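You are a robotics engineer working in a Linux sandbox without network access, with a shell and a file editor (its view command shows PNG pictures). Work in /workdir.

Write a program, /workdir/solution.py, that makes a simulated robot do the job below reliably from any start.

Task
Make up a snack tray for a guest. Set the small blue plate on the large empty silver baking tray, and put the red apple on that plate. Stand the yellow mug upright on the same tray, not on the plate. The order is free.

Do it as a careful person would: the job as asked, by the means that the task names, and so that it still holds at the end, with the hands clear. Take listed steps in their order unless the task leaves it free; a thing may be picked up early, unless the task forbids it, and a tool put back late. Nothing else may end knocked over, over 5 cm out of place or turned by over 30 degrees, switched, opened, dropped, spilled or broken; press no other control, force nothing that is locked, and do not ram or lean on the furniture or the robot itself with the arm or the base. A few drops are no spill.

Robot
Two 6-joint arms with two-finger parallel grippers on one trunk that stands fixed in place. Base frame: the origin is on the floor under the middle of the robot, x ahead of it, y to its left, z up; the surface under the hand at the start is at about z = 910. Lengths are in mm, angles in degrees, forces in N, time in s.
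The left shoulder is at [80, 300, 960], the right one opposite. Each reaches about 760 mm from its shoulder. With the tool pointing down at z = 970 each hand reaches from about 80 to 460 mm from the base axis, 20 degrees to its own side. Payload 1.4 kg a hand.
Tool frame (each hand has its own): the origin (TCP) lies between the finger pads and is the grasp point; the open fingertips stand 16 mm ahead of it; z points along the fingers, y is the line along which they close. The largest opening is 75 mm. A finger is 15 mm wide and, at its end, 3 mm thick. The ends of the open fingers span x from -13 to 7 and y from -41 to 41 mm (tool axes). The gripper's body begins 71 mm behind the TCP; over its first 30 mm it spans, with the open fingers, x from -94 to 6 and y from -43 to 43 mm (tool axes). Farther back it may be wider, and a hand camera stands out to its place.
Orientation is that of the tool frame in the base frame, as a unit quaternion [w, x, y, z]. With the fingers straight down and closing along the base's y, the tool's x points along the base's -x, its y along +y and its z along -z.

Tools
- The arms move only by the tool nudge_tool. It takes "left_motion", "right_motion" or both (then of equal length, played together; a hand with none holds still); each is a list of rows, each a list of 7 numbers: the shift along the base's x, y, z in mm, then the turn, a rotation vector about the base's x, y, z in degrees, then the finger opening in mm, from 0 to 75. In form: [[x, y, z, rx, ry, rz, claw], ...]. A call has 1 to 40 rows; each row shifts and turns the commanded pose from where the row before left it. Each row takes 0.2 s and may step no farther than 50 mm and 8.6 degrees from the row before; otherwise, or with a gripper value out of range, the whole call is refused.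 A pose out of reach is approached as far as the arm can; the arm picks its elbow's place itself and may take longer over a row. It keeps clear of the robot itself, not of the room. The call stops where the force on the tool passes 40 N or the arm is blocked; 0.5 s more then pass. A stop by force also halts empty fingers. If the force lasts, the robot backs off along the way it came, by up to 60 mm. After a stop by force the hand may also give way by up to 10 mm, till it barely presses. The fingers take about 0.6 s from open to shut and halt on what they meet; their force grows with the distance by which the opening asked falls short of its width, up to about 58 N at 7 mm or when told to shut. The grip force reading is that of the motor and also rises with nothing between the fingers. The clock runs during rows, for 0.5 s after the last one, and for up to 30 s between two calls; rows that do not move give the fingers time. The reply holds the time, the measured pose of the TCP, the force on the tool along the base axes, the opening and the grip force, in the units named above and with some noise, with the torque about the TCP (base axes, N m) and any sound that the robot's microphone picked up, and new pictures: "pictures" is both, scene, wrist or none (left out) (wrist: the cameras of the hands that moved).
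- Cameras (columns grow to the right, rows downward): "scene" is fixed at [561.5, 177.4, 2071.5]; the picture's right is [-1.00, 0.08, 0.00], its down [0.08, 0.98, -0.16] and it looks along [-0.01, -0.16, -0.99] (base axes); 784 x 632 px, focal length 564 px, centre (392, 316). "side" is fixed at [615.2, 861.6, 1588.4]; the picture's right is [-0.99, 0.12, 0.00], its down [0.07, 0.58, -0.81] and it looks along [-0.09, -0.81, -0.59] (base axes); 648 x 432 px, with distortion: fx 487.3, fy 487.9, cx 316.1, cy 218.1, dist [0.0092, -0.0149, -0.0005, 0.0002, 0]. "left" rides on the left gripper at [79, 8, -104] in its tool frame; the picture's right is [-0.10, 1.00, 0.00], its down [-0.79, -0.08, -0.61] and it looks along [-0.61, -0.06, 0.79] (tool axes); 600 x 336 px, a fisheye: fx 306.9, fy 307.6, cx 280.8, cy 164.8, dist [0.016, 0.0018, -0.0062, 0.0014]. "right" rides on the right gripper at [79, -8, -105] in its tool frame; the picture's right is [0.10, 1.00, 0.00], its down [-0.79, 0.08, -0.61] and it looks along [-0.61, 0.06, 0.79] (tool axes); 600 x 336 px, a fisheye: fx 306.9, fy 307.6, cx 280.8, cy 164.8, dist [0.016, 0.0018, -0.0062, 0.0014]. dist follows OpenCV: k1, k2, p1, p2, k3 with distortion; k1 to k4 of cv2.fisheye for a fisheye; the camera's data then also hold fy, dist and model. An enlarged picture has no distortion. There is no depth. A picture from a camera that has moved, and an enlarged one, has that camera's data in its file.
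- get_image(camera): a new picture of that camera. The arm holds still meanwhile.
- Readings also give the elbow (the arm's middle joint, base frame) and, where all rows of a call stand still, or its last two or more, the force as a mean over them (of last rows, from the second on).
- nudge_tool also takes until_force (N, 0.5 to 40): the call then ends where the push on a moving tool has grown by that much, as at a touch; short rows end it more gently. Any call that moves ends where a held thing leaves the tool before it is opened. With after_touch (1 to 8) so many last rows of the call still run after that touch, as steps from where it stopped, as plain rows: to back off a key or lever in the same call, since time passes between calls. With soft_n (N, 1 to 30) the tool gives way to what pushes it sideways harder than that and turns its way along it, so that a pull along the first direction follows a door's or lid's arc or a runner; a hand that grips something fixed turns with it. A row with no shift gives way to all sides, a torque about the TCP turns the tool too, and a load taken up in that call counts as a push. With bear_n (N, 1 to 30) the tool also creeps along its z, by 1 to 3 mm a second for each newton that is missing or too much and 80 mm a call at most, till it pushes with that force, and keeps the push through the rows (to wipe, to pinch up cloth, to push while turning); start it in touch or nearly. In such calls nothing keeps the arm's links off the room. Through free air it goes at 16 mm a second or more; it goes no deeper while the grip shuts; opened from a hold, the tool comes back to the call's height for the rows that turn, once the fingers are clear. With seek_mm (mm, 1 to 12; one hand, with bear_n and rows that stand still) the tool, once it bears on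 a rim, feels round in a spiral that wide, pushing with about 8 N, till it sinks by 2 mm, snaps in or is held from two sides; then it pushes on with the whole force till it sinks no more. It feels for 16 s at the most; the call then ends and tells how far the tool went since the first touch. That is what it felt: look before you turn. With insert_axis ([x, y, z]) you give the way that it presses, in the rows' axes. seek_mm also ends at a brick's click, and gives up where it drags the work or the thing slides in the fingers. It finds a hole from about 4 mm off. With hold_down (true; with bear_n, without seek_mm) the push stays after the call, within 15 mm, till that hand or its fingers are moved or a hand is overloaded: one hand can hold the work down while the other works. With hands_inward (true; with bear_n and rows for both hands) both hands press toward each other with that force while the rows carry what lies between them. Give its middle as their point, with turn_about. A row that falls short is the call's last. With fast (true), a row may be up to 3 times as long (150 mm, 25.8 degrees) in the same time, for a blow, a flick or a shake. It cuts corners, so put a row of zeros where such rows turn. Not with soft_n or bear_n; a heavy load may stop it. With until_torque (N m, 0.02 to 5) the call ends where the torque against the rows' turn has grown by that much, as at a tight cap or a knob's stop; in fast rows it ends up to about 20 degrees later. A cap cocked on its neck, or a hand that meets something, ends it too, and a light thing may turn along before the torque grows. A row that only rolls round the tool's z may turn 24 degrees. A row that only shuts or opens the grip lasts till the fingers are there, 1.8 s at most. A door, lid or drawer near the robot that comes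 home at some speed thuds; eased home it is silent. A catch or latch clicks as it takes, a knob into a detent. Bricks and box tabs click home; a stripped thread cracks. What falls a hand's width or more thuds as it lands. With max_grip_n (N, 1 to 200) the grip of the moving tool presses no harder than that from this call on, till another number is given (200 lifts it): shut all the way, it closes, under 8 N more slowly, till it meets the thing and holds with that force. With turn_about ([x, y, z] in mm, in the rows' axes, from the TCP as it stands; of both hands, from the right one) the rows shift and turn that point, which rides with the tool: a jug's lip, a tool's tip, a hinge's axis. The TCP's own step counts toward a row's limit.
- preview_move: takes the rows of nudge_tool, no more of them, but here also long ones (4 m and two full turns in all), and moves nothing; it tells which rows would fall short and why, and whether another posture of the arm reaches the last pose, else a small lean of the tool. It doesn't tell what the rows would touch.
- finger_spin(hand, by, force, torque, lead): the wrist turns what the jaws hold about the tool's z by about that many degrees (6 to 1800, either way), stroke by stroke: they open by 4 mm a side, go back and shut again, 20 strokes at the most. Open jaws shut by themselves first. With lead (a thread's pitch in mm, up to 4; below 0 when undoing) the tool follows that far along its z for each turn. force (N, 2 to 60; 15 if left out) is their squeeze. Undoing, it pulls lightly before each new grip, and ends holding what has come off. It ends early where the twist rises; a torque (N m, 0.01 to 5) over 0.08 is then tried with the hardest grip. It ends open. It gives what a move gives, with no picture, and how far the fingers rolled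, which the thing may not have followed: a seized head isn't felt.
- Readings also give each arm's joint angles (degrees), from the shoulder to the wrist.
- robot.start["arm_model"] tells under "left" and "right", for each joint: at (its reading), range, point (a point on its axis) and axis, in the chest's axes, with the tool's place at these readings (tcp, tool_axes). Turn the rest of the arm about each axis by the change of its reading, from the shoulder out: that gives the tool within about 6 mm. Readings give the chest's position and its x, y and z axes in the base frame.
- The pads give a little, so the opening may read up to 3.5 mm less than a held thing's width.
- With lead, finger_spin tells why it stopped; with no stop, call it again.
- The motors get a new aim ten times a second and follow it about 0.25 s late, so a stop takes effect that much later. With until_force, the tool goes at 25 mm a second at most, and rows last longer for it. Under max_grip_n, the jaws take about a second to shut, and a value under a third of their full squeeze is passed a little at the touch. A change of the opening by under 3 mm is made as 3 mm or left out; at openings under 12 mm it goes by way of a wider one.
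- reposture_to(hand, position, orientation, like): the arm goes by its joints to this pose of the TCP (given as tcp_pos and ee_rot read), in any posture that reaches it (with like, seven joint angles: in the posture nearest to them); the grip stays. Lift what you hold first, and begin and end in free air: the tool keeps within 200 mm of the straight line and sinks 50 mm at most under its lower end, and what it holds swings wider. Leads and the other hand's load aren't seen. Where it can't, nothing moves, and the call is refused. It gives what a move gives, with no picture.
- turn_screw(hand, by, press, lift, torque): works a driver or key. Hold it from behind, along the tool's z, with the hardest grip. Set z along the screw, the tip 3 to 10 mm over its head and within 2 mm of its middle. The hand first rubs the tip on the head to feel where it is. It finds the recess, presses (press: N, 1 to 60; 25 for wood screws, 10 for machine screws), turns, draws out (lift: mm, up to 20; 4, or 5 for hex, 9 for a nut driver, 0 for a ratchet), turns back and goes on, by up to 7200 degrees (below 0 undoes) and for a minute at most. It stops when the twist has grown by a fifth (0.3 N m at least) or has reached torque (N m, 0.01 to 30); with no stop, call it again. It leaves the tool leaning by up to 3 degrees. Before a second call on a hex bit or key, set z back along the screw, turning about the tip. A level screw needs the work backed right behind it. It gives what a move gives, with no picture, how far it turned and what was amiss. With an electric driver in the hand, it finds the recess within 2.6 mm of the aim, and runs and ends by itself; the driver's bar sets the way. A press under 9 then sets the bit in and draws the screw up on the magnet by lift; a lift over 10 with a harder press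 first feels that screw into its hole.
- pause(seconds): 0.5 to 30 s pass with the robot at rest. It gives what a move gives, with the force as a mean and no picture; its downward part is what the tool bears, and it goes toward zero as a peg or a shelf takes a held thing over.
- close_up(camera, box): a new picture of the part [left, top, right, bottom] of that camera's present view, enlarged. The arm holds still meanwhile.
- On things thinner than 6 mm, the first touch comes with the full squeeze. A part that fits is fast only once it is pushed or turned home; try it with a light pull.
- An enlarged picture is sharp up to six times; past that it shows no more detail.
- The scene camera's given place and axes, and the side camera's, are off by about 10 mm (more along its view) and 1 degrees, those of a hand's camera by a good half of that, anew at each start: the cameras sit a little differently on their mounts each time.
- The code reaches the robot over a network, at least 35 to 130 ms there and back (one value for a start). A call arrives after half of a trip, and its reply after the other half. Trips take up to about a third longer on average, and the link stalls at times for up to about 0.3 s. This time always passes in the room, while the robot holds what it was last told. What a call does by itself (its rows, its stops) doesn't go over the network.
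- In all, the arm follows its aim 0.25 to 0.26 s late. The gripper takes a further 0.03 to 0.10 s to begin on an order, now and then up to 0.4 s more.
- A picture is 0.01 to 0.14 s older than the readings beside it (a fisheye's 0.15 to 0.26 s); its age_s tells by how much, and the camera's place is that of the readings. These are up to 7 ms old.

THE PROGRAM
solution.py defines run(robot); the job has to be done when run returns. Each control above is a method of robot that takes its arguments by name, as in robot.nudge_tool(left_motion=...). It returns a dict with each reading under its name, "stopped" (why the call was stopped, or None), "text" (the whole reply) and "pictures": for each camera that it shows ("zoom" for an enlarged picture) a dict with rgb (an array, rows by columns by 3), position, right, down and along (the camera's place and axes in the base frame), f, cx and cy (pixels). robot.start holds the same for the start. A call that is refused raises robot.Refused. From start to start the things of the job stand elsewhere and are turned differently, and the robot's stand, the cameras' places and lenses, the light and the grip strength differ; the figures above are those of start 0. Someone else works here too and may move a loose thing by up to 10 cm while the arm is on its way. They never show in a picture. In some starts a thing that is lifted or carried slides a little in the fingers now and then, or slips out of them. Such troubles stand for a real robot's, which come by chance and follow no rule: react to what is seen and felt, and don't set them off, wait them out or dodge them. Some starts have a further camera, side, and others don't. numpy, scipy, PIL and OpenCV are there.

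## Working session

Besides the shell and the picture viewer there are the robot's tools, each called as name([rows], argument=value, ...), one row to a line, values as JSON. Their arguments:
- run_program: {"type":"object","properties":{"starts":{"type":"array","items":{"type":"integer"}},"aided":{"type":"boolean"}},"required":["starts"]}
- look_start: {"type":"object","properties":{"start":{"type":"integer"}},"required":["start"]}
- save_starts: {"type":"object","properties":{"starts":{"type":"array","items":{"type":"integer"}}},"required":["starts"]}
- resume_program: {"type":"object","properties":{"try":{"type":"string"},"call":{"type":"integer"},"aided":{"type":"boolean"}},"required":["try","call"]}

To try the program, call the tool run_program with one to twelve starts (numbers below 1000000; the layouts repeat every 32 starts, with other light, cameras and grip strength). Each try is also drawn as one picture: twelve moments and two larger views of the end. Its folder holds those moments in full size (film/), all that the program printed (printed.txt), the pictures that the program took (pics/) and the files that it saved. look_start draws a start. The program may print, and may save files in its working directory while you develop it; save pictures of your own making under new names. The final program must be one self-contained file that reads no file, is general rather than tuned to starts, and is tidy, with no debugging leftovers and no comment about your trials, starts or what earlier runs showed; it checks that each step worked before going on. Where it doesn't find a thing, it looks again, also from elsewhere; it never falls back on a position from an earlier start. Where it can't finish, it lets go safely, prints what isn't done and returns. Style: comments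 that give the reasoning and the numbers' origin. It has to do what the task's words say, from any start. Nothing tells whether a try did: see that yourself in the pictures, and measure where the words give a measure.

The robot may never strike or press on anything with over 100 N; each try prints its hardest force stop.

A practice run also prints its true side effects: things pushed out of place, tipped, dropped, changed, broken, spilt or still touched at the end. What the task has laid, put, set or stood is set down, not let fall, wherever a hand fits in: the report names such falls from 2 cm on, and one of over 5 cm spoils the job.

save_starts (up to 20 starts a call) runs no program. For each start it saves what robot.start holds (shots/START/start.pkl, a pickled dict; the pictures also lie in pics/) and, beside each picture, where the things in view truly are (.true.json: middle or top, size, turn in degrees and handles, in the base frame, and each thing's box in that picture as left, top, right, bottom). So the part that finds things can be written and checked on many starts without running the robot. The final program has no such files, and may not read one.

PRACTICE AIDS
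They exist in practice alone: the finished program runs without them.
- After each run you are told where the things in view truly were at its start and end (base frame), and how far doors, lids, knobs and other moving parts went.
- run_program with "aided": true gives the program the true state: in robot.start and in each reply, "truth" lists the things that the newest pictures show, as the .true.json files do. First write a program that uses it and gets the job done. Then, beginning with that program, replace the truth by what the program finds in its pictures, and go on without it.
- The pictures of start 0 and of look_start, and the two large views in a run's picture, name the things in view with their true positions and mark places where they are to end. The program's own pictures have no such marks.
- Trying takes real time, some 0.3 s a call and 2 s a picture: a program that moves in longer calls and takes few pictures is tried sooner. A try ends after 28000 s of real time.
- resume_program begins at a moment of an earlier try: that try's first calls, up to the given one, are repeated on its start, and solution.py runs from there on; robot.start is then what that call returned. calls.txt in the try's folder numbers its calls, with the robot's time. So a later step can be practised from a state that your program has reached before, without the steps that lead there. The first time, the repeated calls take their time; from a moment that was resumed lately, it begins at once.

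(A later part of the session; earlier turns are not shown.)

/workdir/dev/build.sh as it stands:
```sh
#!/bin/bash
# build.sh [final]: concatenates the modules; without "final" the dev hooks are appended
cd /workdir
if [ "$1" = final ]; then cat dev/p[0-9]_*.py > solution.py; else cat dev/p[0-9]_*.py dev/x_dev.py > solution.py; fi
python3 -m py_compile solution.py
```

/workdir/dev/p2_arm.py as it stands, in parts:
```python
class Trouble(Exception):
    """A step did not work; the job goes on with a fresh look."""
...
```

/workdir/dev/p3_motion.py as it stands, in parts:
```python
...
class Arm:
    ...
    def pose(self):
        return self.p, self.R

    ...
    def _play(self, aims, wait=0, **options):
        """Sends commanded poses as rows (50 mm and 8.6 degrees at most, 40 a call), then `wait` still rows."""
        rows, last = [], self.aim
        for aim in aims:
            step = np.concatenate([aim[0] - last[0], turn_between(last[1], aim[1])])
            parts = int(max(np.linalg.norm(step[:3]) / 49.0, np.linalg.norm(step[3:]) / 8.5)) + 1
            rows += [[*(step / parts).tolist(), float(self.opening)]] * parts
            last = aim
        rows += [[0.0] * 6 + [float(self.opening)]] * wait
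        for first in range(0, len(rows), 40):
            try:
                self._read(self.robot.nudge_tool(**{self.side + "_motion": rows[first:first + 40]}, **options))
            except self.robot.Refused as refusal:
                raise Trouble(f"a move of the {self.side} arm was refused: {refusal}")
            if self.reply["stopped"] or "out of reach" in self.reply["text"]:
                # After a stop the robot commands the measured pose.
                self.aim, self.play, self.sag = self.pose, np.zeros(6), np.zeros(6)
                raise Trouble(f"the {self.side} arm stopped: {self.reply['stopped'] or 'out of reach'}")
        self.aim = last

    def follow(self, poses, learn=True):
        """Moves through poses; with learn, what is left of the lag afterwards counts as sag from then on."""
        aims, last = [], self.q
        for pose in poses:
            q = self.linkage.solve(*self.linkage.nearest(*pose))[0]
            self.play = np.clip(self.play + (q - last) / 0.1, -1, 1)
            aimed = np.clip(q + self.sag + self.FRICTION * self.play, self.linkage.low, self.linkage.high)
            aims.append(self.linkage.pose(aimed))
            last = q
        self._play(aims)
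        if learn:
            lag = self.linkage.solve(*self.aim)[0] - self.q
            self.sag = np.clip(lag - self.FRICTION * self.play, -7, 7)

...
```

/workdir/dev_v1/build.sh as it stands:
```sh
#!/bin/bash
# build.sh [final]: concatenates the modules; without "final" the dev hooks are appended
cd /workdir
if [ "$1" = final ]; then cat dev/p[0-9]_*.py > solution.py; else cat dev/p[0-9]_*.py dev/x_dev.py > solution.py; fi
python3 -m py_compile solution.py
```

```bash
cd /workdir; cat dev/p7*.py; cat dev/x_dev.py
```

```text
FLAT = [10, 10, 0, 0, 0, 0]     # freedom of a thing that stands on a known level


def identify(view, shape, table, least=0.5):
    """Finds a thing anywhere on the worktop and stands it on what bears it: worktop, board, tray or plate."""
    thing = find(view, shape, grid(*AREA, TOP), FLAT, least=least)
    if thing is None:
        return None
    z = TOP
    round_it = view.project(thing.foot + (shape.radius + 12) * heading(np.arange(0, 360, 15.0)))
    if shape is APPLE and PLATE in table.things and apart(thing.foot, table.things[PLATE].foot) < 60:
        z = table.things[PLATE].foot[2] + PLATE_FLOOR
    elif table.depth(thing.foot) > 0:
        z += TRAY_FLOOR
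    elif is_dark(view, np.median(sample(view.light, round_it))):
        z += BOARD
    thing = fit_outline(view, Sighting(shape, view.on_level(view.project(thing.foot), z), thing.R), FLAT, (4, 3))
    return turned_to_handle(view, thing) if shape is MUG else thing


def locate(view, expected, within, lean):
    """The thing as a hand's camera sees it, up to `within` mm and about `lean` degrees from as expected, or None."""
    shape = expected.shape
    lean = 0 if shape is APPLE else lean
    if within <= 30:
        seen = fit_outline(view, expected, [8, 8, 8, lean, lean, 0], (8, 5, 4, 3, 3))
        if seen.matched >= 0.6 and seen.visible >= 0.3:
            return seen
    places = [grid(expected.foot - within, expected.foot + within, expected.foot[2] + dz) for dz in (-24, -12, 0, 12)]
    return find(view, shape, np.concatenate(places), [12, 12, 12, lean, lean, 0], expected.R)


def locate_held(view, held, p, R):
    """A held thing as the hand's camera sees it, or None: it can only turn about the grip or slide down the pads."""
    down = unit(R[2, 1] * R[:, 1] - UP)
    fits = [fit_outline(view, held.shifted(slide * down), [2, 2, 2, 5, 5, 0], (8, 5, 4, 3, 3), p) for slide in (0, 10, 20)]
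    # Glare and the mug's stripes give edges too, so a slide has to fit clearly better, and any fit well.
    best = max(fits, key=lambda fit: fit.matched + 0.15 * (fit is fits[0]))
    return best if best.matched >= 0.75 else None


class Job:
    def __init__(self, robot):
        self.robot = robot
        self.left, self.right = Arm(robot, "left"), Arm(robot, "right")
        self.rises = {}             # by how much each fixed camera stands higher than stated
        self.table = None           # as the scene camera sees it
        self.offsets = []           # every measure so far of where a hand finds a thing, less where that camera does
        self.mug_first = False

    # ---- Looking

    def overview(self, camera="scene"):
        """A picture of a fixed camera. The tray's known size tells once how high that camera really is."""
        view = View(self.robot.get_image(camera=camera)["pictures"][camera])
        if camera not in self.rises:
            tray = find_tray(view, 6)
            if tray is not None:
                self.rises[camera] = TOP - tray.foot[2]
        view.position[2] += self.rises.get(camera, 0.0)
        return view

    def views(self):
        """Pictures of the worktop from ever more places; swinging an arm also uncovers what it may have hidden."""
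        yield self.overview()
        if "side" in self.robot.start["pictures"]:
            yield self.overview("side")
        for arm in (self.left, self.right):
            for swing in (0, -30, 60):
                self.park(arm, swing)
                yield self.overview()
                view = arm.look()
                view.position -= arm.offset
                yield view
            self.park(arm)

    def survey(self):
        """Finds the tray and the three things afresh; what one picture doesn't show is sought in the next."""
        table = None
        for view in self.views():
            tray = None if view.model == "fisheye" else find_tray(view)
            if table is None and tray is not None:
                table, first = Table(tray, {}), view
            elif tray is not None:
                view.position += table.tray.foot - tray.foot        # the cameras are to agree on the tray
            if table is None:
                continue
            for shape in (PLATE, MUG, APPLE):
                if shape not in table.things:
                    thing = identify(view, shape, table, 0.5 if view is first else 0.7)
                    if thing is not None:
                        table.things[shape] = thing
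            if len(table.things) == 3:
                break
        if table is None:
            raise Trouble("the tray is not to be seen")
        self.table = Table(table.tray, table.things, find_clutter(first, table.things))
        for arm in (self.left, self.right):
            self.park(arm)

    def refresh(self, held=None):
        """Notes what has been moved, with an arm in the way: what is hidden is taken to stand where it stood."""
        view, table = self.overview(), self.table
        tray = find_tray(view)

        def better(new, old):
            return new.matched > fit_outline(view, old, [2, 2, 0, 0, 0, 0.5], (4,)).matched + 0.15

        # A hidden part shifts a fit by a few millimetres, so only more than 12 count as a move; 100 is the most.
        if tray is not None and table.depth(tray.foot + TRAY.surface @ tray.R.T).min() < -12 and better(tray, table.tray):
            table.tray = tray
        for shape, old in table.without(held).things.items():
            thing = identify(view, shape, table)
            if thing is not None and 12 < apart(thing.foot, old.foot) < 120 and better(thing, old):
                table.things[shape] = thing
        return view

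    def seen_by(self, arm):
        return self.table.shifted(arm.offset)

    def agrees(self, arm, seen):
        """Takes a hand's sighting as the measure of that arm's offset, unless the thing may have been moved unseen.

        Most of an offset is the scene camera's error, so it is alike for both arms and all places to some 20 mm.
        One that is unlike all earlier ones is believed only when a second attempt gives it again.
        """
        offset = seen.foot - self.table.things[seen.shape].foot
        believed = not self.offsets or apart(np.array(self.offsets), offset).min() < 30
        self.offsets.append(offset)
        if believed:
            arm.offset = offset
        return believed

    def missing(self):
        """The things that are not yet where they belong; each must be clear of any rim by a few millimetres."""
        if self.table is None:
            return [PLATE, APPLE, MUG]
        plate, apple, mug = (self.table.things.get(shape) for shape in (PLATE, APPLE, MUG))
        done = {
            PLATE: plate is not None and self.table.depth(plate.foot) > PLATE.radius + 7,
            APPLE: apple is not None and plate is not None and apart(apple.foot, plate.foot) < 45,
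            # The mug is only recognised by its round, open mouth, so one that is found stands upright.
            MUG: mug is not None and self.table.depth(mug.foot) > MUG.radius + TRAY_WALL - 3
            and (plate is None or apart(mug.foot, plate.foot) > PLATE.radius + MUG.radius + 2),
        }
        return [shape for shape, ok in done.items() if not ok]

    # ---- Planning

    def spots(self, arm, shape, table):
        shoulder = (self.left if shape is PLATE else arm).linkage.foot
        return spots_for(shape, table, shoulder, self.mug_first)

    def plan(self, arm, thing, table):
        """The grasp that is best for taking a thing and setting it down, and the cost of both."""
        others = table.without(thing.shape)
        spots = self.spots(arm, thing.shape, others)
        best = (None, np.inf)
        for grasp in grasps(arm, thing, table):
            if grasp.cost < best[1]:
                cost = grasp.cost + placing(arm, Load(thing, *grasp.pose(thing)), *spots, others)[1]
                best = min(best, (grasp, cost), key=lambda option: option[1])
        return best

    def next_thing(self, todo):
        """The plate comes first, then the apple, unless the mug is in the way of the arm that takes or carries it."""
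        self.mug_first = False
        if APPLE in todo and MUG in todo:
            arm, table = self.left, self.seen_by(self.left)
            apple, goal = table.things[APPLE], table.tray if PLATE in todo else table.things[PLATE]
            table = table.without(APPLE)
            grasp = grasps(arm, apple, table.without(MUG))[0]
            p, R = grasp.pose(apple)
            swing = bearing(goal.foot - arm.linkage.foot) - bearing(apple.foot - arm.linkage.foot)
            path = (line(grasp.pose(apple, LOOKS[APPLE][0]), (p, R), 20)
                    + line((p + 25 * UP, R), (p + goal.foot - apple.foot + 25 * UP, turn(swing * UP) @ R), 20))
            hindered, free = (clearance(arm, *stacked(path), OPEN, t) for t in (table, table.without(MUG)))
            self.mug_first = bool(np.any(hindered < np.minimum(free, 20)))
        return PLATE if PLATE in todo else MUG if self.mug_first else todo[0]

    def choose_arm(self, shape):
        """The arm on the thing's side, or the other one if that is much better placed; and its grasp."""
        options = []
        for arm in sorted((self.left, self.right), key=lambda a: apart(a.linkage.foot, self.table.things[shape].foot)):
            table = self.seen_by(arm)
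            options.append((arm, *self.plan(arm, table.things[shape], table)))
            if options[-1][2] < 4:      # from about 4 on, some margin is wholly used up
                break
        return min(options, key=lambda option: option[2])[:2]

    # ---- Moving

    def park(self, arm, swing=30):
        """Folds an arm back behind the worktop's edge, swung outward, with its camera facing the worktop."""
        goal = arm.linkage.pose([swing * arm.sign, -35, 112, 70, 0, 0])
        if np.linalg.norm(arm.p - goal[0]) > 25:
            arm.follow(route(arm, goal, self.seen_by(arm)) if self.table else arm.by_joints(arm.pose, goal, 45))

    def prepare(self):
        """Parks both arms, and on the way finds out where their cameras sit."""
        for arm in (self.left, self.right):
            # A hand may begin below the worktop's edge: it goes straight up, to over the mug's height.
            arm.follow(line(arm.pose, (np.append(arm.p[:2], max(arm.p[2], TOP + 105)), arm.R), 35))
            views = [View(self.robot.start["pictures"][arm.side]), arm.picture()]
            for swing in (30, 0, -20):      # the dark fingers need a light background in some of the pictures
                self.park(arm, swing)
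                views.append(arm.picture())
                if arm.calibrate(views) > 0.4:
                    break
            self.park(arm)

    def approach(self, arm, shape, grasp):
        """Brings the hand before a thing, and plans anew with what its camera shows; returns grasp and sighting."""
        table = self.seen_by(arm)
        arm.opening = OPENINGS[shape]
        p, R = grasp.pose(table.things[shape], LOOKS[shape][0])
        arm.follow(route(arm, at_level(arm, (p, R), p[2] + 20), table))     # higher: the arm's error isn't known yet
        self.refresh()
        expected = self.seen_by(arm).things[shape]
        # A thing that lies across the tray's rim leans by up to 14 degrees.
        seen = locate(arm.look(), expected, 70, 8 if abs(table.depth(expected.foot)) < shape.radius else 2.5)
        if seen is None or not self.agrees(arm, seen):
            raise Trouble(f"the {shape.name} is not where it was")
        table = self.seen_by(arm)
        grasp = self.plan(arm, seen, table)[0]
        arm.follow(route(arm, arm.linkage.nearest(*grasp.pose(seen, LOOKS[shape][0])), table))
        return grasp, seen

    def pick(self, arm, shape, grasp):
        """Takes a thing and lifts it a little; returns how it lies in the hand."""
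        grasp, seen = self.approach(arm, shape, grasp)
        for back in LOOKS[shape]:
            arm.settle(*grasp.pose(seen, back), within=4 if back > 60 else 1.5)
            last, seen = seen, locate(arm.look(), seen, 24, 2.5)
            if seen is None or apart(seen.foot, last.foot) > 18:      # twice what two looks differ by
                raise Trouble(f"the {shape.name} has moved")
        self.agrees(arm, seen)
        arm.settle(*grasp.pose(seen, LOOKS[shape][-1]))
        arm.settle(*grasp.pose(seen), step=12, tries=2)
        load = Load(seen, *arm.pose)
        # Crockery is held off its middle and needs the full grip; 30 N is twenty times the apple's weight.
        arm.grip(0.0, max_grip_n=30 if shape is APPLE else 200)
        if not self.holds(arm, shape):
            raise Trouble(f"the {shape.name} was missed")
        arm.relax()
        arm.settle(arm.p + 25 * UP, arm.R, within=4, step=15, tries=4)
        return self.check_load(arm, load)

    def holds(self, arm, shape):
        """Whether the thing is in the fingers. Where its loss ends a move, they haven't yet had the time to shut."""
        lost = "left the tool" in (arm.reply["stopped"] or "")
        return arm.opening == 0 and not lost and HELD_WIDTHS[shape][0] < arm.width < HELD_WIDTHS[shape][1]

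    def check_load(self, arm, load):
        """Makes sure that the load is still held; returns how it lies now.

        The fingers hide too much of the apple to tell, but it is round and can only lie between them.
        """
        seen = None if load.shape is APPLE else locate_held(arm.look(), load.at(*arm.pose), *arm.pose)
        if not self.holds(arm, load.shape):
            raise Trouble(f"the {load.shape.name} has slipped out")
        return load if seen is None else Load(seen, *arm.pose)

    def take_bearings(self, arm, load):
        """Near the tray, notes what has been moved, and measures the arm's offset there if the load is in sight."""
        held = load.at(*arm.pose)
        foot = held.foot - arm.offset
        # The hand hides much of the load; a third of its outline still places it to 5 mm.
        seen = find(self.refresh(load.shape), load.shape, grid(foot - 70, foot + 70, foot[2]), FLAT, held.R, 0.35)
        if seen is not None and (seen.matched > 0.5 or apart(seen.foot, foot) < 25):
            arm.offset = held.foot - seen.foot
            self.offsets.append(arm.offset)

    def deliver(self, arm, load):
        """Carries a load to its place, choosing that anew after every look, and sets it down."""
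        goal, arrived = None, False
        for _ in range(12):
            table = self.seen_by(arm).without(load.shape)
            goal = placing(arm, load, *self.spots(arm, load.shape, table), table, goal)[0]
            if arrived and apart(arm.p, goal[0]) < 25 and np.linalg.norm(turn_between(arm.R, goal[1])) < 12:
                break
            path, arrived = stretch(arm, load, goal, table)
            arm.follow(path)
            load = self.check_load(arm, load)
            if apart(arm.p, goal[0]) < 1.2 * STRETCH:
                self.take_bearings(arm, load)
        else:
            raise Trouble(f"the {load.shape.name} can't be brought to its place")
        arm.settle(*at_level(arm, goal, arm.p[2]), within=3)
        arm.settle(*at_level(arm, goal, goal[0][2] + 22), within=3)
        self.lower(arm, *goal)
        self.table.things[load.shape] = load.at(*arm.pose).shifted(-arm.offset)
        self.let_go(arm, load.shape)

    def lower(self, arm, p, R):
        """Goes down in steps of 6 mm until the load stands; p: where that is expected.

        The force readings are too rough for these light things, but the soft arm stays behind its command when
        they touch. Friction alone can hold it for two steps, so well above p it takes four to be sure.
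        """
        heights, stalled = [arm.p[2]], 0
        while stalled < (2 if arm.p[2] < p[2] + 14 else 4):
            if len(heights) > 30:
                raise Trouble("nothing was felt under the load")
            arm.follow([at_level(arm, (p, R), heights[0] - 6 * len(heights))], learn=False)
            stalled = stalled + 1 if heights[-1] - arm.p[2] < 1.8 else 0
            heights.append(arm.p[2])
        arm.relax()

    def let_go(self, arm, shape):
        """Opens the hand and draws it back."""
        arm.grip(OPENINGS[shape])
        way = way_out(shape, arm.R)
        if shape is PLATE:      # flatter at first, so that the lower finger doesn't lift the rim
            arm.follow(line(arm.pose, (arm.p + 24 * unit(way * [1, 1, 0.75]), arm.R), 10))
        arm.follow(line(arm.pose, (arm.p + 60 * way, arm.R), 15))

    def recover(self, arm, shape):
        """After a trouble, sets down what the hand may still hold and takes the arm out of the way."""
        for step in (lambda: self.holds(arm, shape) and self.lower(arm, arm.p - 60 * UP, arm.R),
                     lambda: self.let_go(arm, shape), lambda: self.park(arm)):
            try:
                step()
            except Trouble as trouble:
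                print("While backing off:", trouble)

    def work(self):
        self.prepare()
        attempts = {PLATE: 0, APPLE: 0, MUG: 0}
        while True:
            self.survey()
            if not self.missing():      # it has to last: an apple that is still rolling shows in a second look
                self.robot.pause(seconds=2)
                self.survey()
            missing = self.missing()
            # Five attempts allow for a thing being moved, missed and dropped; the apple needs the plate in place.
            todo = [shape for shape in missing if shape in self.table.things and attempts[shape] < 5]
            if APPLE in todo and PLATE in missing and PLATE not in todo:
                todo.remove(APPLE)
            if not todo:
                return
            shape = self.next_thing(todo)
            attempts[shape] += 1
            arm, grasp = self.choose_arm(shape)
            try:
                self.deliver(arm, self.pick(arm, shape, grasp))
                self.park(arm)
            except Trouble as trouble:
                print("Looking again:", trouble)
                self.recover(arm, shape)


def run(robot):
    job = Job(robot)
    try:
        job.work()
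    except Trouble as trouble:      # only comes from looking and parking, with empty hands
        print("Giving up:", trouble)
    places = {PLATE: "the plate is not on the tray", APPLE: "the apple is not on the plate",
              MUG: "the mug does not stand on the tray"}
    missing = [places[shape] for shape in job.missing()]
    print("Not done: " + "; ".join(missing) + "." if missing else "The snack tray is made up.")


# ---- development hooks ----
import pickle, time as _time
np.set_printoptions(precision=1, suppress=True, linewidth=170)
LF=open('log.txt','w'); LOG=[]; NV=[0]; TRUTH={}; NOW=[0]
def log(*a): print(f'{NOW[0]:.0f}',*a,file=LF,flush=True)
NAMES={'plate':'small plate','mug':'mug','apple':'eating apple','tray':'baking tray'}
def tr(shape):
    t=TRUTH.get(NAMES[shape.name])
    return '' if not t else f"T{np.array(t['centre'])-(18*heading(t['yaw']) if shape is MUG else 0)} tilt{t['tilt']} yaw{t['yaw']:.0f}"
def snap(view,tag,*fits):
    im=view.rgb[...,::-1].copy()
    for fit in fits:
        if fit is None: continue
        pts,_=fit.shape.edges(view,fit.foot,fit.R,50)
        if fit.shape is MUG: pts=np.concatenate([pts,[(r,0,h) for r,h in HANDLE]])
        for u in view.project(fit.foot+pts@fit.R.T):
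            if np.all(np.abs(u)<5000): cv2.circle(im,tuple(u.round().astype(int).tolist()),1,(0,255,0),-1)
    cv2.imwrite(f'v{NV[0]:02d}_{tag}.jpg',im); NV[0]+=1
def wrapm(cls,name,after=None,before=None):
    old=getattr(cls,name)
    def new(*a,**k):
        if before: before(*a,**k)
        r=old(*a,**k)
        if after: after(r,*a,**k)
        return r
    setattr(cls,name,new)
def _rd(r,arm,reply):
    NOW[0]=reply['time_s']
    for t in reply.get('truth',[]): TRUTH[t['name']]=t
    extra=[l for l in reply['text'].split('\n') if any(w in l for w in ('sound','stopped','reach','heard'))and not l.startswith('truth')]
    if extra: log('   TEXT',extra)
wrapm(Arm,'_read',_rd)
wrapm(Arm,'calibrate',lambda r,a,v: log('cal',a.side,round(r,2),a.mount[0]))
LAST={}
def _look(v,a): LAST['arm']=a
wrapm(Arm,'look',_look)
def _scene(v,job,camera='scene'):
    LAST['scene']=v
    if camera!='scene': log('SIDE VIEW')
wrapm(Job,'overview',_scene)
_locate,_locate_held=locate,locate_held
def locate(v,exp,*a): return _logged(_locate,v,exp,*a)
def locate_held(v,exp,*a): return _logged(_locate_held,v,exp,*a)
def _logged(f,v,exp,*a):
    r=f(v,exp,*a); arm=LAST['arm']; snap(v,exp.shape.name,r)
    LOG.append(dict(n=NV[0]-1,shape=exp.shape.name,pic=arm.reply['pictures'][arm.side],position=v.position,axes=v.axes,hidden=v.hidden.copy(),p=arm.p,R=arm.R,width=arm.width,opening=arm.opening,foot=exp.foot,footR=exp.R,args=a,truth=dict(TRUTH),res=None if r is None else (r.foot,r.R,r.matched,r.visible)))
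    if r is None: log(f' v{NV[0]-1} locate',exp.shape.name,'NONE',tr(exp.shape))
    else: log(f' v{NV[0]-1} locate',exp.shape.name,r.foot,'d',r.foot-exp.foot,'up',r.R[:2,2]*57.3,f'm{r.matched:.2f} v{r.visible:.2f}','tool',arm.R.T@(r.foot+r.R@r.shape.middle-arm.p),f'w{arm.width}',tr(exp.shape))
    return r
def desc(t): return ' '.join([f'tray {t.tray.foot} {bearing(t.tray.R[:,0]):.0f} m{t.tray.matched:.2f}',*[f'| {s.name} {x.foot} m{x.matched:.2f}'+(f' h{bearing(x.R[:,0]):.0f}' if s is MUG else '') for s,x in t.things.items()]])
def _sv(r,job,*a,**k):
    t=job.table; snap(LAST['scene'],'scene',t.tray,*t.things.values())
    log(f'v{NV[0]-1} SURVEY',desc(t),'clutter',len(t.clutter))
wrapm(Job,'survey',_sv)
def _rf(r,job,*a):
    if desc(job.table)!=LAST['desc']:
        snap(r,'refresh',job.table.tray,*job.table.things.values()); log(f'v{NV[0]-1} CHANGED',desc(job.table))
wrapm(Job,'refresh',_rf,lambda job,*a: LAST.update(desc=desc(job.table)))
wrapm(Job,'agrees',lambda r,job,arm,seen: log('   offset',arm.offset,'' if r else 'DISAGREES'))
wrapm(Job,'take_bearings',lambda r,job,arm,*a: log('   bearings',arm.offset))
def tiltof(R): return np.degrees(np.arccos(-R[2,2])).round()
wrapm(Job,'plan',lambda g,job,arm,th,*a: log('PLAN',arm.side,th.shape.name,'mug_first',job.mug_first,'cost',round(g[0].cost,2),round(g[1],2),'tilt',tiltof(g[0].R),'yaw',round(bearing(g[0].R[:,2])),'y',g[0].R[:,1]))
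wrapm(Arm,'settle',lambda r,a,p,R,**k: np.linalg.norm(a.p-p)>3.5 and log('   settle',p,'err',a.p-p,turn_between(R,a.R),'sag',a.sag))
wrapm(Arm,'grip',lambda r,a,o,**k: log('   grip',o,a.width,a.reply[a.side+'_finger_force'],a.p))
DOWN=[]
def _fol(r,a,poses,learn=True):
    if not learn: DOWN.append(round(float(a.p[2]),1))
    elif len(poses)>6: log('   move',len(poses),'to',poses[-1][0],'tilt',tiltof(a.R),'err',a.p-poses[-1][0],'zmax',max(x[0][2] for x in poses).round())
wrapm(Arm,'follow',_fol)
wrapm(Job,'lower',lambda r,*a: (log('     down',DOWN),DOWN.clear()),lambda job,arm,p,R: log('  LOWER to',p,'tilt',tiltof(R),'yaw',round(bearing(R[:,2]))))
_init=Trouble.__init__
def _ti(self,*a): _init(self,*a); log('TROUBLE',*a)
Trouble.__init__=_ti
_run=run
def run(robot):
    try: _run(robot)
    finally: pickle.dump(LOG,open('log.pkl','wb'))
```

```bash
cd /workdir; ls runs | tail -20; d=$(ls -d runs/016_start133); sed -n 100,125p $d/calls.txt | cut -c1-260; grep -n "TEXT\|TROUBLE" $d/log.txt | cut -c1-420; cat dev/x_drop.py
```

```text
011_start2
012_start2
013_start2
014_start2
015_start101
015_start103
015_start106
015_start108
015_start110
015_start115
015_start123
015_start127
015_start96
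015_start99
016_start130
016_start133
016_start137
016_start139
016_start148
016_start152
100 146.0 s nudge_tool
101 146.8 s nudge_tool
102 148.0 s nudge_tool
103 149.0 s nudge_tool
104 149.8 s nudge_tool
105 150.6 s nudge_tool
106 153.6 s nudge_tool
107 154.4 s nudge_tool
108 156.4 s nudge_tool
109 157.9 s nudge_tool
110 159.1 s nudge_tool
111 160.9 s nudge_tool
112 164.7 s nudge_tool
113 164.8 s get_image
114 174.4 s nudge_tool
115 174.5 s get_image
116 176.9 s nudge_tool
117 180.3 s nudge_tool
118 181.1 s nudge_tool
119 181.9 s nudge_tool
120 182.7 s nudge_tool
121 183.5 s nudge_tool
122 184.8 s nudge_tool
123 185.6 s nudge_tool
124 186.4 s nudge_tool
125 187.2 s nudge_tool
24:50 TROUBLE dropped
66:158    TEXT ["left hand out of reach, approached as far as the arm can: row 1 (row 1: the arm can't take that pose from this posture; short by 0.0 mm and 3.0 degrees)"]
67:158 TROUBLE the left arm stopped: out of reach
86:207    TEXT ["left hand out of reach, approached as far as the arm can: row 6 (row 6: the arm can't take that pose from this posture; short by 8.0 mm and 2.0 degrees)"]
87:207 TROUBLE the left arm stopped: out of reach
90:221    TEXT ["left hand out of reach, approached as far as the arm can: row 1 (row 1: the arm can't take that pose from this posture; short by 0.0 mm and 3.0 degrees)"]
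91:221 TROUBLE the left arm stopped: out of reach
92:222    TEXT ["left hand out of reach, approached as far as the arm can: row 3 (row 3: the arm can't take that pose from this posture; short by 13.0 mm and 0.0 degrees)"]
93:222 TROUBLE the left arm stopped: out of reach
104:246 TROUBLE the apple has moved
124:293 TROUBLE dropped

# ---- drop test ----
_deliver=Job.deliver
DROPPED=set()
def deliver(job,arm,load):
    rng=np.random.default_rng(int(job.robot.start['pictures']['scene']['rgb'].sum())+len(DROPPED))
    old=arm.follow
    if load.shape not in DROPPED:
        DROPPED.add(load.shape); depth=rng.uniform(-60,60); log('DROP planned',load.shape.name,round(depth))
        def follow(poses,learn=True):
            t=job.seen_by(arm)
            ks=[k for k,q in enumerate(poses) if t.depth(load.at(*q).foot)>depth]
            if not ks: return old(poses,learn)
            del arm.follow
            old(poses[:ks[0]+1]); arm.grip(min(75,arm.width+14)); arm.grip(0.0)
            log('DROPPED',load.shape.name,arm.p,arm.width); raise Trouble('dropped')
        arm.follow=follow
    return _deliver(job,arm,load)
Job.deliver=deliver
```

```bash
cd /workdir; grep -l "reach" runs/*/log.txt | head -20
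```

```text
runs/016_start133/log.txt
```

```bash
cd /workdir; sed -n 50,110p runs/016_start133/log.txt | cut -c1-300; python3 - <<'E'
import pickle
s=pickle.load(open('shots/5/start.pkl','rb'))
print(s['arm_model']['left']['range'], s['arm_model']['left']['at'])
E
```

```text
120    move 21 to [ 222.7 -393.7 1064.2] tilt 34.0 err [-1.5 -0.9  3.5] zmax 1073.0
120 v16 SURVEY tray [573.3  40.5 910. ] -91 m0.88 | plate [597.7 123.4 914. ] m0.90 | mug [515.3 341.5 910. ] m0.63 h155 | apple [627.2 389.4 910. ] m1.00 clutter 142
120 PLAN left mug mug_first True cost 0.36 0.69 tilt 38.0 yaw 5 y [-0.1  1.   0. ]
130    move 10 to [ 489.2  300.9 1085.5] tilt 37.0 err [-4.5 -0.8 -5.1] zmax 1106.0
133  v17 locate mug [519.2 352.4 899.6] d [  3.9  10.9 -10.4] up [ 2.  -2.5] m0.88 v0.74 tool [ 49.5  47.2 132.5] w39.9 T[522.6 344.  956. ] tilt0 yaw150
133    offset [  3.9  10.9 -10.4] 
133 PLAN left mug mug_first True cost 0.22 0.64 tilt 34.0 yaw 6 y [-0.1  1.   0. ]
137  v18 locate mug [519.4 351.9 902.1] d [ 0.2 -0.5  2.4] up [ 1.9 -2.9] m0.83 v0.80 tool [ 38.5  37.8 104. ] w39.9 T[522.6 344.  956. ] tilt0 yaw150
140  v19 locate mug [521.9 351.1 901.9] d [ 2.5 -0.8 -0.1] up [ 2.4 -2.5] m0.84 v0.78 tool [25.6 37.3 74.1] w39.9 T[522.6 344.  956. ] tilt0 yaw150
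140    offset [ 6.6  9.6 -8.1] 
142    settle [ 514.7  306.2 1021.1] err [ 2.5 -0.8  2.5] [ 0.1 -0.6 -0.1] sag [ 0.1 -0.1 -0.2  0.  -0.  -0. ]
146    grip 0.0 8.6 50.6 [525.4 309.1 977.2]
151  v20 locate mug [520.6 350.3 929.5] d [-0.5  0.9  3.4] up [ 2.8 -3.6] m0.78 v0.61 tool [12.6 37.5 25.5] w8.6 T[519.2 343.1 981. ] tilt2 yaw154
151 DROP planned mug 42
154    move 10 to [ 514.6  200.6 1024.9] tilt 32.0 err [-0.7 -2.3  3.6] zmax 1025.0
154  v21 locate mug NONE T[ 517.8  232.4 1006. ] tilt2 yaw140
158    TEXT ["left hand out of reach, approached as far as the arm can: row 1 (row 1: the arm can't take that pose from this posture; short by 0.0 mm and 3.0 degrees)"]
158 TROUBLE the left arm stopped: out of reach
159    grip 40.0 39.7 0.1 [ 504.7  157.5 1023.3]
165    move 15 to [ 222.8  394.  1064.2] tilt 41.0 err [12.6 -4.6 13.4] zmax 1141.0
165 v22 SURVEY tray [573.1  41.  910. ] -91 m0.87 | plate [607.5 116.8 914. ] m0.89 | mug [494.4 189.5 914. ] m0.60 h140 | apple [627.2 389.5 910. ] m1.00 clutter 142
165 PLAN left mug mug_first True cost 0.36 0.69 tilt 38.0 yaw -13 y [0.2 1.  0. ]
174    move 12 to [ 463.5  168.7 1081.4] tilt 37.0 err [ 6.3 26.3  6.2] zmax 1106.0
177  v23 locate mug [499.6 202.7 902.9] d [-1.3  3.7 -3. ] up [ 1.  -2.6] m0.94 v0.57 tool [ 62.2  12.5 127.9] w39.7 T[500.2 192.7 960. ] tilt0 yaw137
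177    offset [  5.2  13.3 -11.1] 
177 PLAN left mug mug_first True cost 0.22 0.64 tilt 34.0 yaw -12 y [0.2 1.  0. ]
183    settle [ 467.1  164.5 1058.9] err [ 4.5 -1.3  9.5] [-0.5 -1.7 -0.3] sag [ 0.  -3.8  7.  -3.8 -0.1 -0.5]
184  v24 locate mug [500.1 205.3 906.8] d [0.5 2.6 3.8] up [ 1.3 -2.9] m0.85 v0.76 tool [ 49.6  40.8 108.7] w39.7 T[500.2 192.7 960. ] tilt0 yaw137
186    settle [ 478.3  165.8 1026.1] err [ 4.1 -0.8  4.4] [-0.4 -0.9 -0.2] sag [-0.1 -3.5  7.  -3.8  0.1 -0.4]
187  v25 locate mug [503.  203.  907.1] d [ 2.9 -2.3  0.3] up [ 1.3 -2.9] m0.80 v0.78 tool [32.4 36.2 73.8] w39.7 T[500.2 192.7 960. ] tilt0 yaw137
187    offset [ 8.7 13.5 -6.9] 
194    grip 0.0 8.4 51.4 [491.1 161.5 985.4]
200  v26 locate mug [508.2 199.8 941.2] d [2.2 0.1 2. ] up [ 2.8 -3.9] m0.79 v0.63 tool [11.3 38.5 30.9] w8.4 T[502.  189.7 993. ] tilt2 yaw141
202    move 9 to [ 497.7   76.4 1033.3] tilt 32.0 err [ 6.4 -1.2  7.1] zmax 1033.0
203  v27 locate mug [532.3 103.3 962. ] d [ 4.7 -3.8 -0.6] up [-0.  -0.1] m0.79 v0.64 tool [ 7.5 38.1 33.9] w8.4 T[ 519.6  101.4 1014. ] tilt1 yaw126
203    bearings [ 8.7 13.5 -6.9]
207    TEXT ["left hand out of reach, approached as far as the arm can: row 6 (row 6: the arm can't take that pose from this posture; short by 8.0 mm and 2.0 degrees)"]
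207 TROUBLE the left arm stopped: out of reach
207   LOWER to [ 500.5   13.  1000.1] tilt 35.0 yaw -41
219      down [1059.0, 1047.7, 1036.8, 1030.5, 1025.1, 1020.0, 1012.2, 1008.6, 1002.3, 995.7, 988.5, 988.1, 987.8]
221    TEXT ["left hand out of reach, approached as far as the arm can: row 1 (row 1: the arm can't take that pose from this posture; short by 0.0 mm and 3.0 degrees)"]
221 TROUBLE the left arm stopped: out of reach
222    TEXT ["left hand out of reach, approached as far as the arm can: row 3 (row 3: the arm can't take that pose from this posture; short by 13.0 mm and 0.0 degrees)"]
222 TROUBLE the left arm stopped: out of reach
222 SIDE VIEW
230    move 17 to [ 222.8  394.  1064.2] tilt 34.0 err [ 1.1 -4.2  4.6] zmax 1123.0
230 v28 SURVEY tray [573.8  40.8 910. ] -91 m0.81 | plate [608.2 116.9 914. ] m0.78 | apple [627.  389.3 910. ] m1.00 | mug [520.4  27.6 914. ] m0.79 h-35 clutter 144
230 PLAN left apple mug_first False cost 0.44 0.44 tilt 52.0 yaw 10 y [-0.2  1.   0. ]
237    move 14 to [ 565.2  390.3 1008.6] tilt 52.0 err [-0.1 14.7 -2. ] zmax 1096.0
240  v29 locate apple [644.6 392.6 891.9] d [  8.9 -10.2 -11.3] up [-0. -0.] m0.96 v0.83 tool [ 19.3 -25.8 112.3] w75.0 T[637. 393. 940.] tilt0 yaw-114
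240    offset [ 17.6   3.3 -18.1] 
240 PLAN left apple mug_first False cost 0.44 0.44 tilt 52.0 yaw 9 y [-0.2  1.   0. ]
245    settle [573.9 381.4 977.3] err [-1.3  0.3 -3.3] [0.4 0.4 0. ] sag [ 0.4  0.3  0.3  0.4 -0.2 -0.3]
246  v30 locate apple NONE T[610. 456. 940.] tilt0 yaw-110
246 TROUBLE the apple has moved
247    grip 75.0 75.0 0.0 [572.5 382.  973.3]
252    move 13 to [ 222.8  394.  1064.2] tilt 33.0 err [-0.8 -5.4  4.4] zmax 1081.0
252 v31 SURVEY tray [573.4  40.8 910. ] -91 m0.93 | plate [608.  117.2 914. ] m0.89 | mug [523.1  28.  914. ] m0.66 h110 | apple [599.5 451.4 910. ] m1.00 clutter 142
252 PLAN left apple mug_first False cost 0.44 0.56 tilt 52.0 yaw 16 y [-0.3  1.   0. ]
261    move 15 to [548.  435.5 997.3] tilt 52.0 err [-2.9  8.6 -8.9] zmax 1093.0
263  v32 locate apple [616.4 456.5 894.3] d [-0.7  1.8  2.5] up [ 0. -0.] m0.95 v1.00 tool [ 3.9 -8.1 96.3] w75.0 T[610. 456. 940.] tilt0 yaw-110
[[-148.0, 173.0], [-88.0, 118.0], [0.0, 0.0], [2.0, 175.0], [-88.0, 88.0], [2.0, 178.0], [-118.0, 118.0]] [0.24, 7.71, 0.0, 117.88, 54.5, 89.66, -0.33]
```

```bash
cd /workdir; cat > solution.py <<'E'
def run(robot):
    s=robot.start
    for k in ('left_tcp_pos','left_ee_rot','left_joint angles','left_gripper_width'): print(k,s[k])
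    print(robot.preview_move(left_motion=[[0,0,0,0,0,0,0]])['text'][:400])
    r=robot.nudge_tool(left_motion=[[0,0,0,0,0,0,0]]*2)
    print(r['text'][:300]); print(r['left_joint angles'])
    r=robot.nudge_tool(left_motion=[[0,0,0,0,0,0,22.6]]*2)
    print(r['text'][:600]); print(r['left_joint angles'])
E
```

```text
(no output)
```

resume_program(try="016_start133", call=108)

```text
start 133: the program ran to its end; ended at 159 s after 3 calls; force stops 0; side effects: none; picture: runs/017_start133/film.png
truly, at the start (base frame, mm): small plate middle [514.0, -345.0, 934.0], turned -165.0 degrees; baking tray middle [574.0, 45.0, 919.0], turned -93.0 degrees; eating apple middle [637.0, 393.0, 940.0], turned -114.0 degrees; mug middle [507.0, 353.0, 956.0], turned 150.0 degrees; granite worktop saver middle [580.0, -400.0, 917.0], turned -178.0 degrees; crockery cupboard left door middle [394.0, 262.0, 498.0], turned to 0.0 degrees (shut 0.0, open 100.0); sink cupboard left door middle [132.0, -612.0, 498.0], turned to 0.0 degrees (shut 0.0, open 84.0); wrapped biscuit middle [663.0, -268.0, 937.0], turned -160.0 degrees; wrapped biscuit middle [665.0, -265.0, 928.0], turned -120.0 degrees
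truly, at the end (base frame, mm): small plate middle [617.0, 117.0, 924.0], turned -126.0 degrees; baking tray middle [574.0, 45.0, 919.0], turned -93.0 degrees; eating apple middle [637.0, 393.0, 940.0], turned -114.0 degrees; mug middle [490.0, 205.0, 960.0], turned 135.0 degrees; lettuce heart middle [778.0, 370.0, 933.0], turned -180.0 degrees; granite worktop saver middle [580.0, -400.0, 917.0], turned -178.0 degrees
truly, parts that move: crockery cupboard left door turns from 0 (shut) to 100 (open) degrees: 0 at the start, 0 to 0 on the way, 0 at the end; sink cupboard left door turns from 0 (shut) to 84 (open) degrees: 0 at the start, 0 to 0 on the way, 0 at the end
left_tcp_pos [506.7, 157.1, 1028.1]
left_ee_rot [0.277, 0.114, 0.954, -0.035]
left_joint angles [18.1, 24.9, 0.0, 66.2, 56.5, 92.2, 3.9]
left_gripper_width 8.6
every row is in reach
time_s: 157.5
left_tcp_pos: [506.6, 156.9, 1028.1]
left_ee_rot: [0.277, 0.114, 0.954, -0.035]
left_contact_force: [-3.7, 1.3, -5.3]
left_mean force: [-4.02, 1.28, -4.46]
left_torque: [-0.09, 0.1, 0.04]
left_gripper_width: 8.6
left_finger_force: 50.8
left_joint angles: [18.1, 24.9, 0.0, 66.2, 56.5, 9
[18.1, 24.9, 0.0, 66.2, 56.5, 92.1, 3.9]
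time_s: 159.0
left_tcp_pos: [504.5, 157.3, 1022.8]
left_ee_rot: [0.267, 0.113, 0.956, -0.035]
left_contact_force: [2.2, -0.4, 0.5]
left_mean force: [2.97, -0.73, 0.53]
left_torque: [0.02, 0.08, -0.03]
left_gripper_width: 22.7
left_finger_force: 0.1
left_joint angles: [18.2, 25.3, 0.0, 66.6, 56.9, 92.1, 4.1]
left_elbow: [185.9, 259.1, 1199.0]
left hand out of reach, approached as far as the arm can: row 1 (row 1: the arm can't take that pose from this posture; short by 0.0 mm and 3.0 degrees)
right_tcp_pos: [220.2, -394.4, 1066.4]
right_ee_rot: [0.279, 0.247, 0.925, -0.079]
right_contact_force:
[18.2, 25.3, 0.0, 66.6, 56.9, 92.1, 4.1]
```

```bash
cd /workdir; cat > solution.py <<'E'
def run(robot):
    def show(t,r): print(t,r['left_tcp_pos'],r['left_joint angles'],[l[-50:] for l in r['text'].split('\n') if 'reach' in l])
    show('0',robot.start)
    def mv(t,rows): show(t,robot.nudge_tool(left_motion=rows))
    mv('open',[[0,0,0,0,0,0,22.6]]*2)
    mv('still',[[0,0,0,0,0,0,40]]*2)
    mv('up30',[[0,0,15,0,0,0,40]]*2)
    mv('up30',[[0,0,15,0,0,0,40]]*2)
    mv('down20',[[0,0,-10,0,0,0,40]]*2)
    mv('up20',[[0,0,10,0,0,0,40]]*2)
    r=robot.pause(seconds=0.5)
    q=robot.reposture_to(hand='left',position=r['left_tcp_pos'],orientation=r['left_ee_rot'],like=r['left_joint angles'])
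    show('repost %.1f'%(q['time_s']-r['time_s']),q)
    print([l for l in q['text'].split('\n') if not l.startswith(('left_','right_','chest'))])
    mv('down20',[[0,0,-10,0,0,0,40]]*2)
    mv('up20',[[0,0,10,0,0,0,40]]*2)
E
```

```text
(no output)
```

resume_program(try="016_start133", call=108)

```text
start 133: the program ran to its end; ended at 168 s after 10 calls; force stops 0; side effects: none; picture: runs/018_start133/film.png
truly, at the start (base frame, mm): small plate middle [514.0, -345.0, 934.0], turned -165.0 degrees; baking tray middle [574.0, 45.0, 919.0], turned -93.0 degrees; eating apple middle [637.0, 393.0, 940.0], turned -114.0 degrees; mug middle [507.0, 353.0, 956.0], turned 150.0 degrees; granite worktop saver middle [580.0, -400.0, 917.0], turned -178.0 degrees; crockery cupboard left door middle [394.0, 262.0, 498.0], turned to 0.0 degrees (shut 0.0, open 100.0); sink cupboard left door middle [132.0, -612.0, 498.0], turned to 0.0 degrees (shut 0.0, open 84.0); wrapped biscuit middle [663.0, -268.0, 937.0], turned -160.0 degrees; wrapped biscuit middle [665.0, -265.0, 928.0], turned -120.0 degrees
truly, at the end (base frame, mm): small plate middle [611.0, 120.0, 924.0], turned -126.0 degrees; baking tray middle [574.0, 45.0, 919.0], turned -93.0 degrees; eating apple middle [637.0, 393.0, 940.0], turned -114.0 degrees; mug middle [487.0, 205.0, 960.0], turned 137.0 degrees; lettuce heart middle [778.0, 370.0, 933.0], turned -180.0 degrees; granite worktop saver middle [580.0, -400.0, 917.0], turned -178.0 degrees
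truly, parts that move: crockery cupboard left door turns from 0 (shut) to 100 (open) degrees: 0 at the start, 0 to 0 on the way, 0 at the end; sink cupboard left door turns from 0 (shut) to 84 (open) degrees: 0 at the start, 0 to 0 on the way, 0 at the end
0 [506.7, 157.1, 1028.1] [18.1, 24.9, 0.0, 66.2, 56.5, 92.2, 3.9] []
open [504.2, 157.5, 1022.4] [18.1, 25.3, 0.0, 66.6, 56.9, 92.1, 4.1] ['rom this posture; short by 0.0 mm and 3.0 degrees)']
still [504.9, 157.5, 1023.1] [18.1, 25.3, 0.0, 66.4, 56.9, 92.1, 4.1] []
up30 [516.6, 154.1, 1073.3] [18.1, 33.2, 0.0, 42.4, 71.9, 92.0, 4.0] []
up30 [518.8, 153.1, 1101.8] [18.1, 44.1, 0.0, 15.4, 86.7, 92.1, 4.0] ['at the shoulder); short by 5.0 mm and 0.0 degrees)']
down20 [517.9, 153.1, 1073.6] [18.1, 34.3, 0.0, 40.5, 72.9, 92.1, 4.1] []
up20 [515.3, 154.8, 1092.8] [18.0, 43.1, 0.0, 19.0, 86.2, 92.0, 4.0] []
repost 0.8 [516.4, 154.0, 1088.3] [18.1, 43.4, 0.0, 19.6, 85.9, 92.0, 4.0] []
['time_s: 165.2']
down20 [518.5, 153.1, 1070.2] [18.1, 33.9, 0.0, 42.1, 71.8, 92.0, 4.0] []
up20 [514.4, 155.0, 1092.7] [18.1, 41.0, 0.0, 23.2, 84.0, 92.0, 4.0] []
```

```bash
cd /workdir
python3 - <<'E'
import re
p='dev/p3_motion.py'; s=open(p).read()
old=s[s.index('            if self.reply["stopped"] or "out of reach"'):s.index('    def follow(self')]
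new='''            if self.reply["stopped"]:       # after a stop the robot commands the measured pose
                self.aim, self.play, self.sag = self.pose, np.zeros(6), np.zeros(6)
                raise Trouble(f"the {self.side} arm stopped: {self.reply['stopped']}")
            # The command stays where the arm got to. Still rows don't change it, whatever the reply says of them.
            if aims and "out of reach" in self.reply["text"]:
                last = self._aim_for(self.q)
                break
        self.aim = last

    def _aim_for(self, q):
        """The command under which the joints come to rest at the angles q."""
        aimed = q + self.sag + self.FRICTION * self.play
        return self.linkage.pose(np.clip(aimed, self.linkage.low, self.linkage.high))

'''
s=s.replace(old,new)
old='''            aimed = np.clip(q + self.sag + self.FRICTION * self.play, self.linkage.low, self.linkage.high)
            aims.append(self.linkage.pose(aimed))
'''
assert old in s
s=s.replace(old,'            aims.append(self._aim_for(q))\n')
open(p,'w').write(s)
E
dev/build.sh; awk 'length>120{print FILENAME": "FNR": "length}' dev/p*.py
```

```text
dev/p7_job.py: 38: 123
dev/p7_job.py: 112: 122
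```

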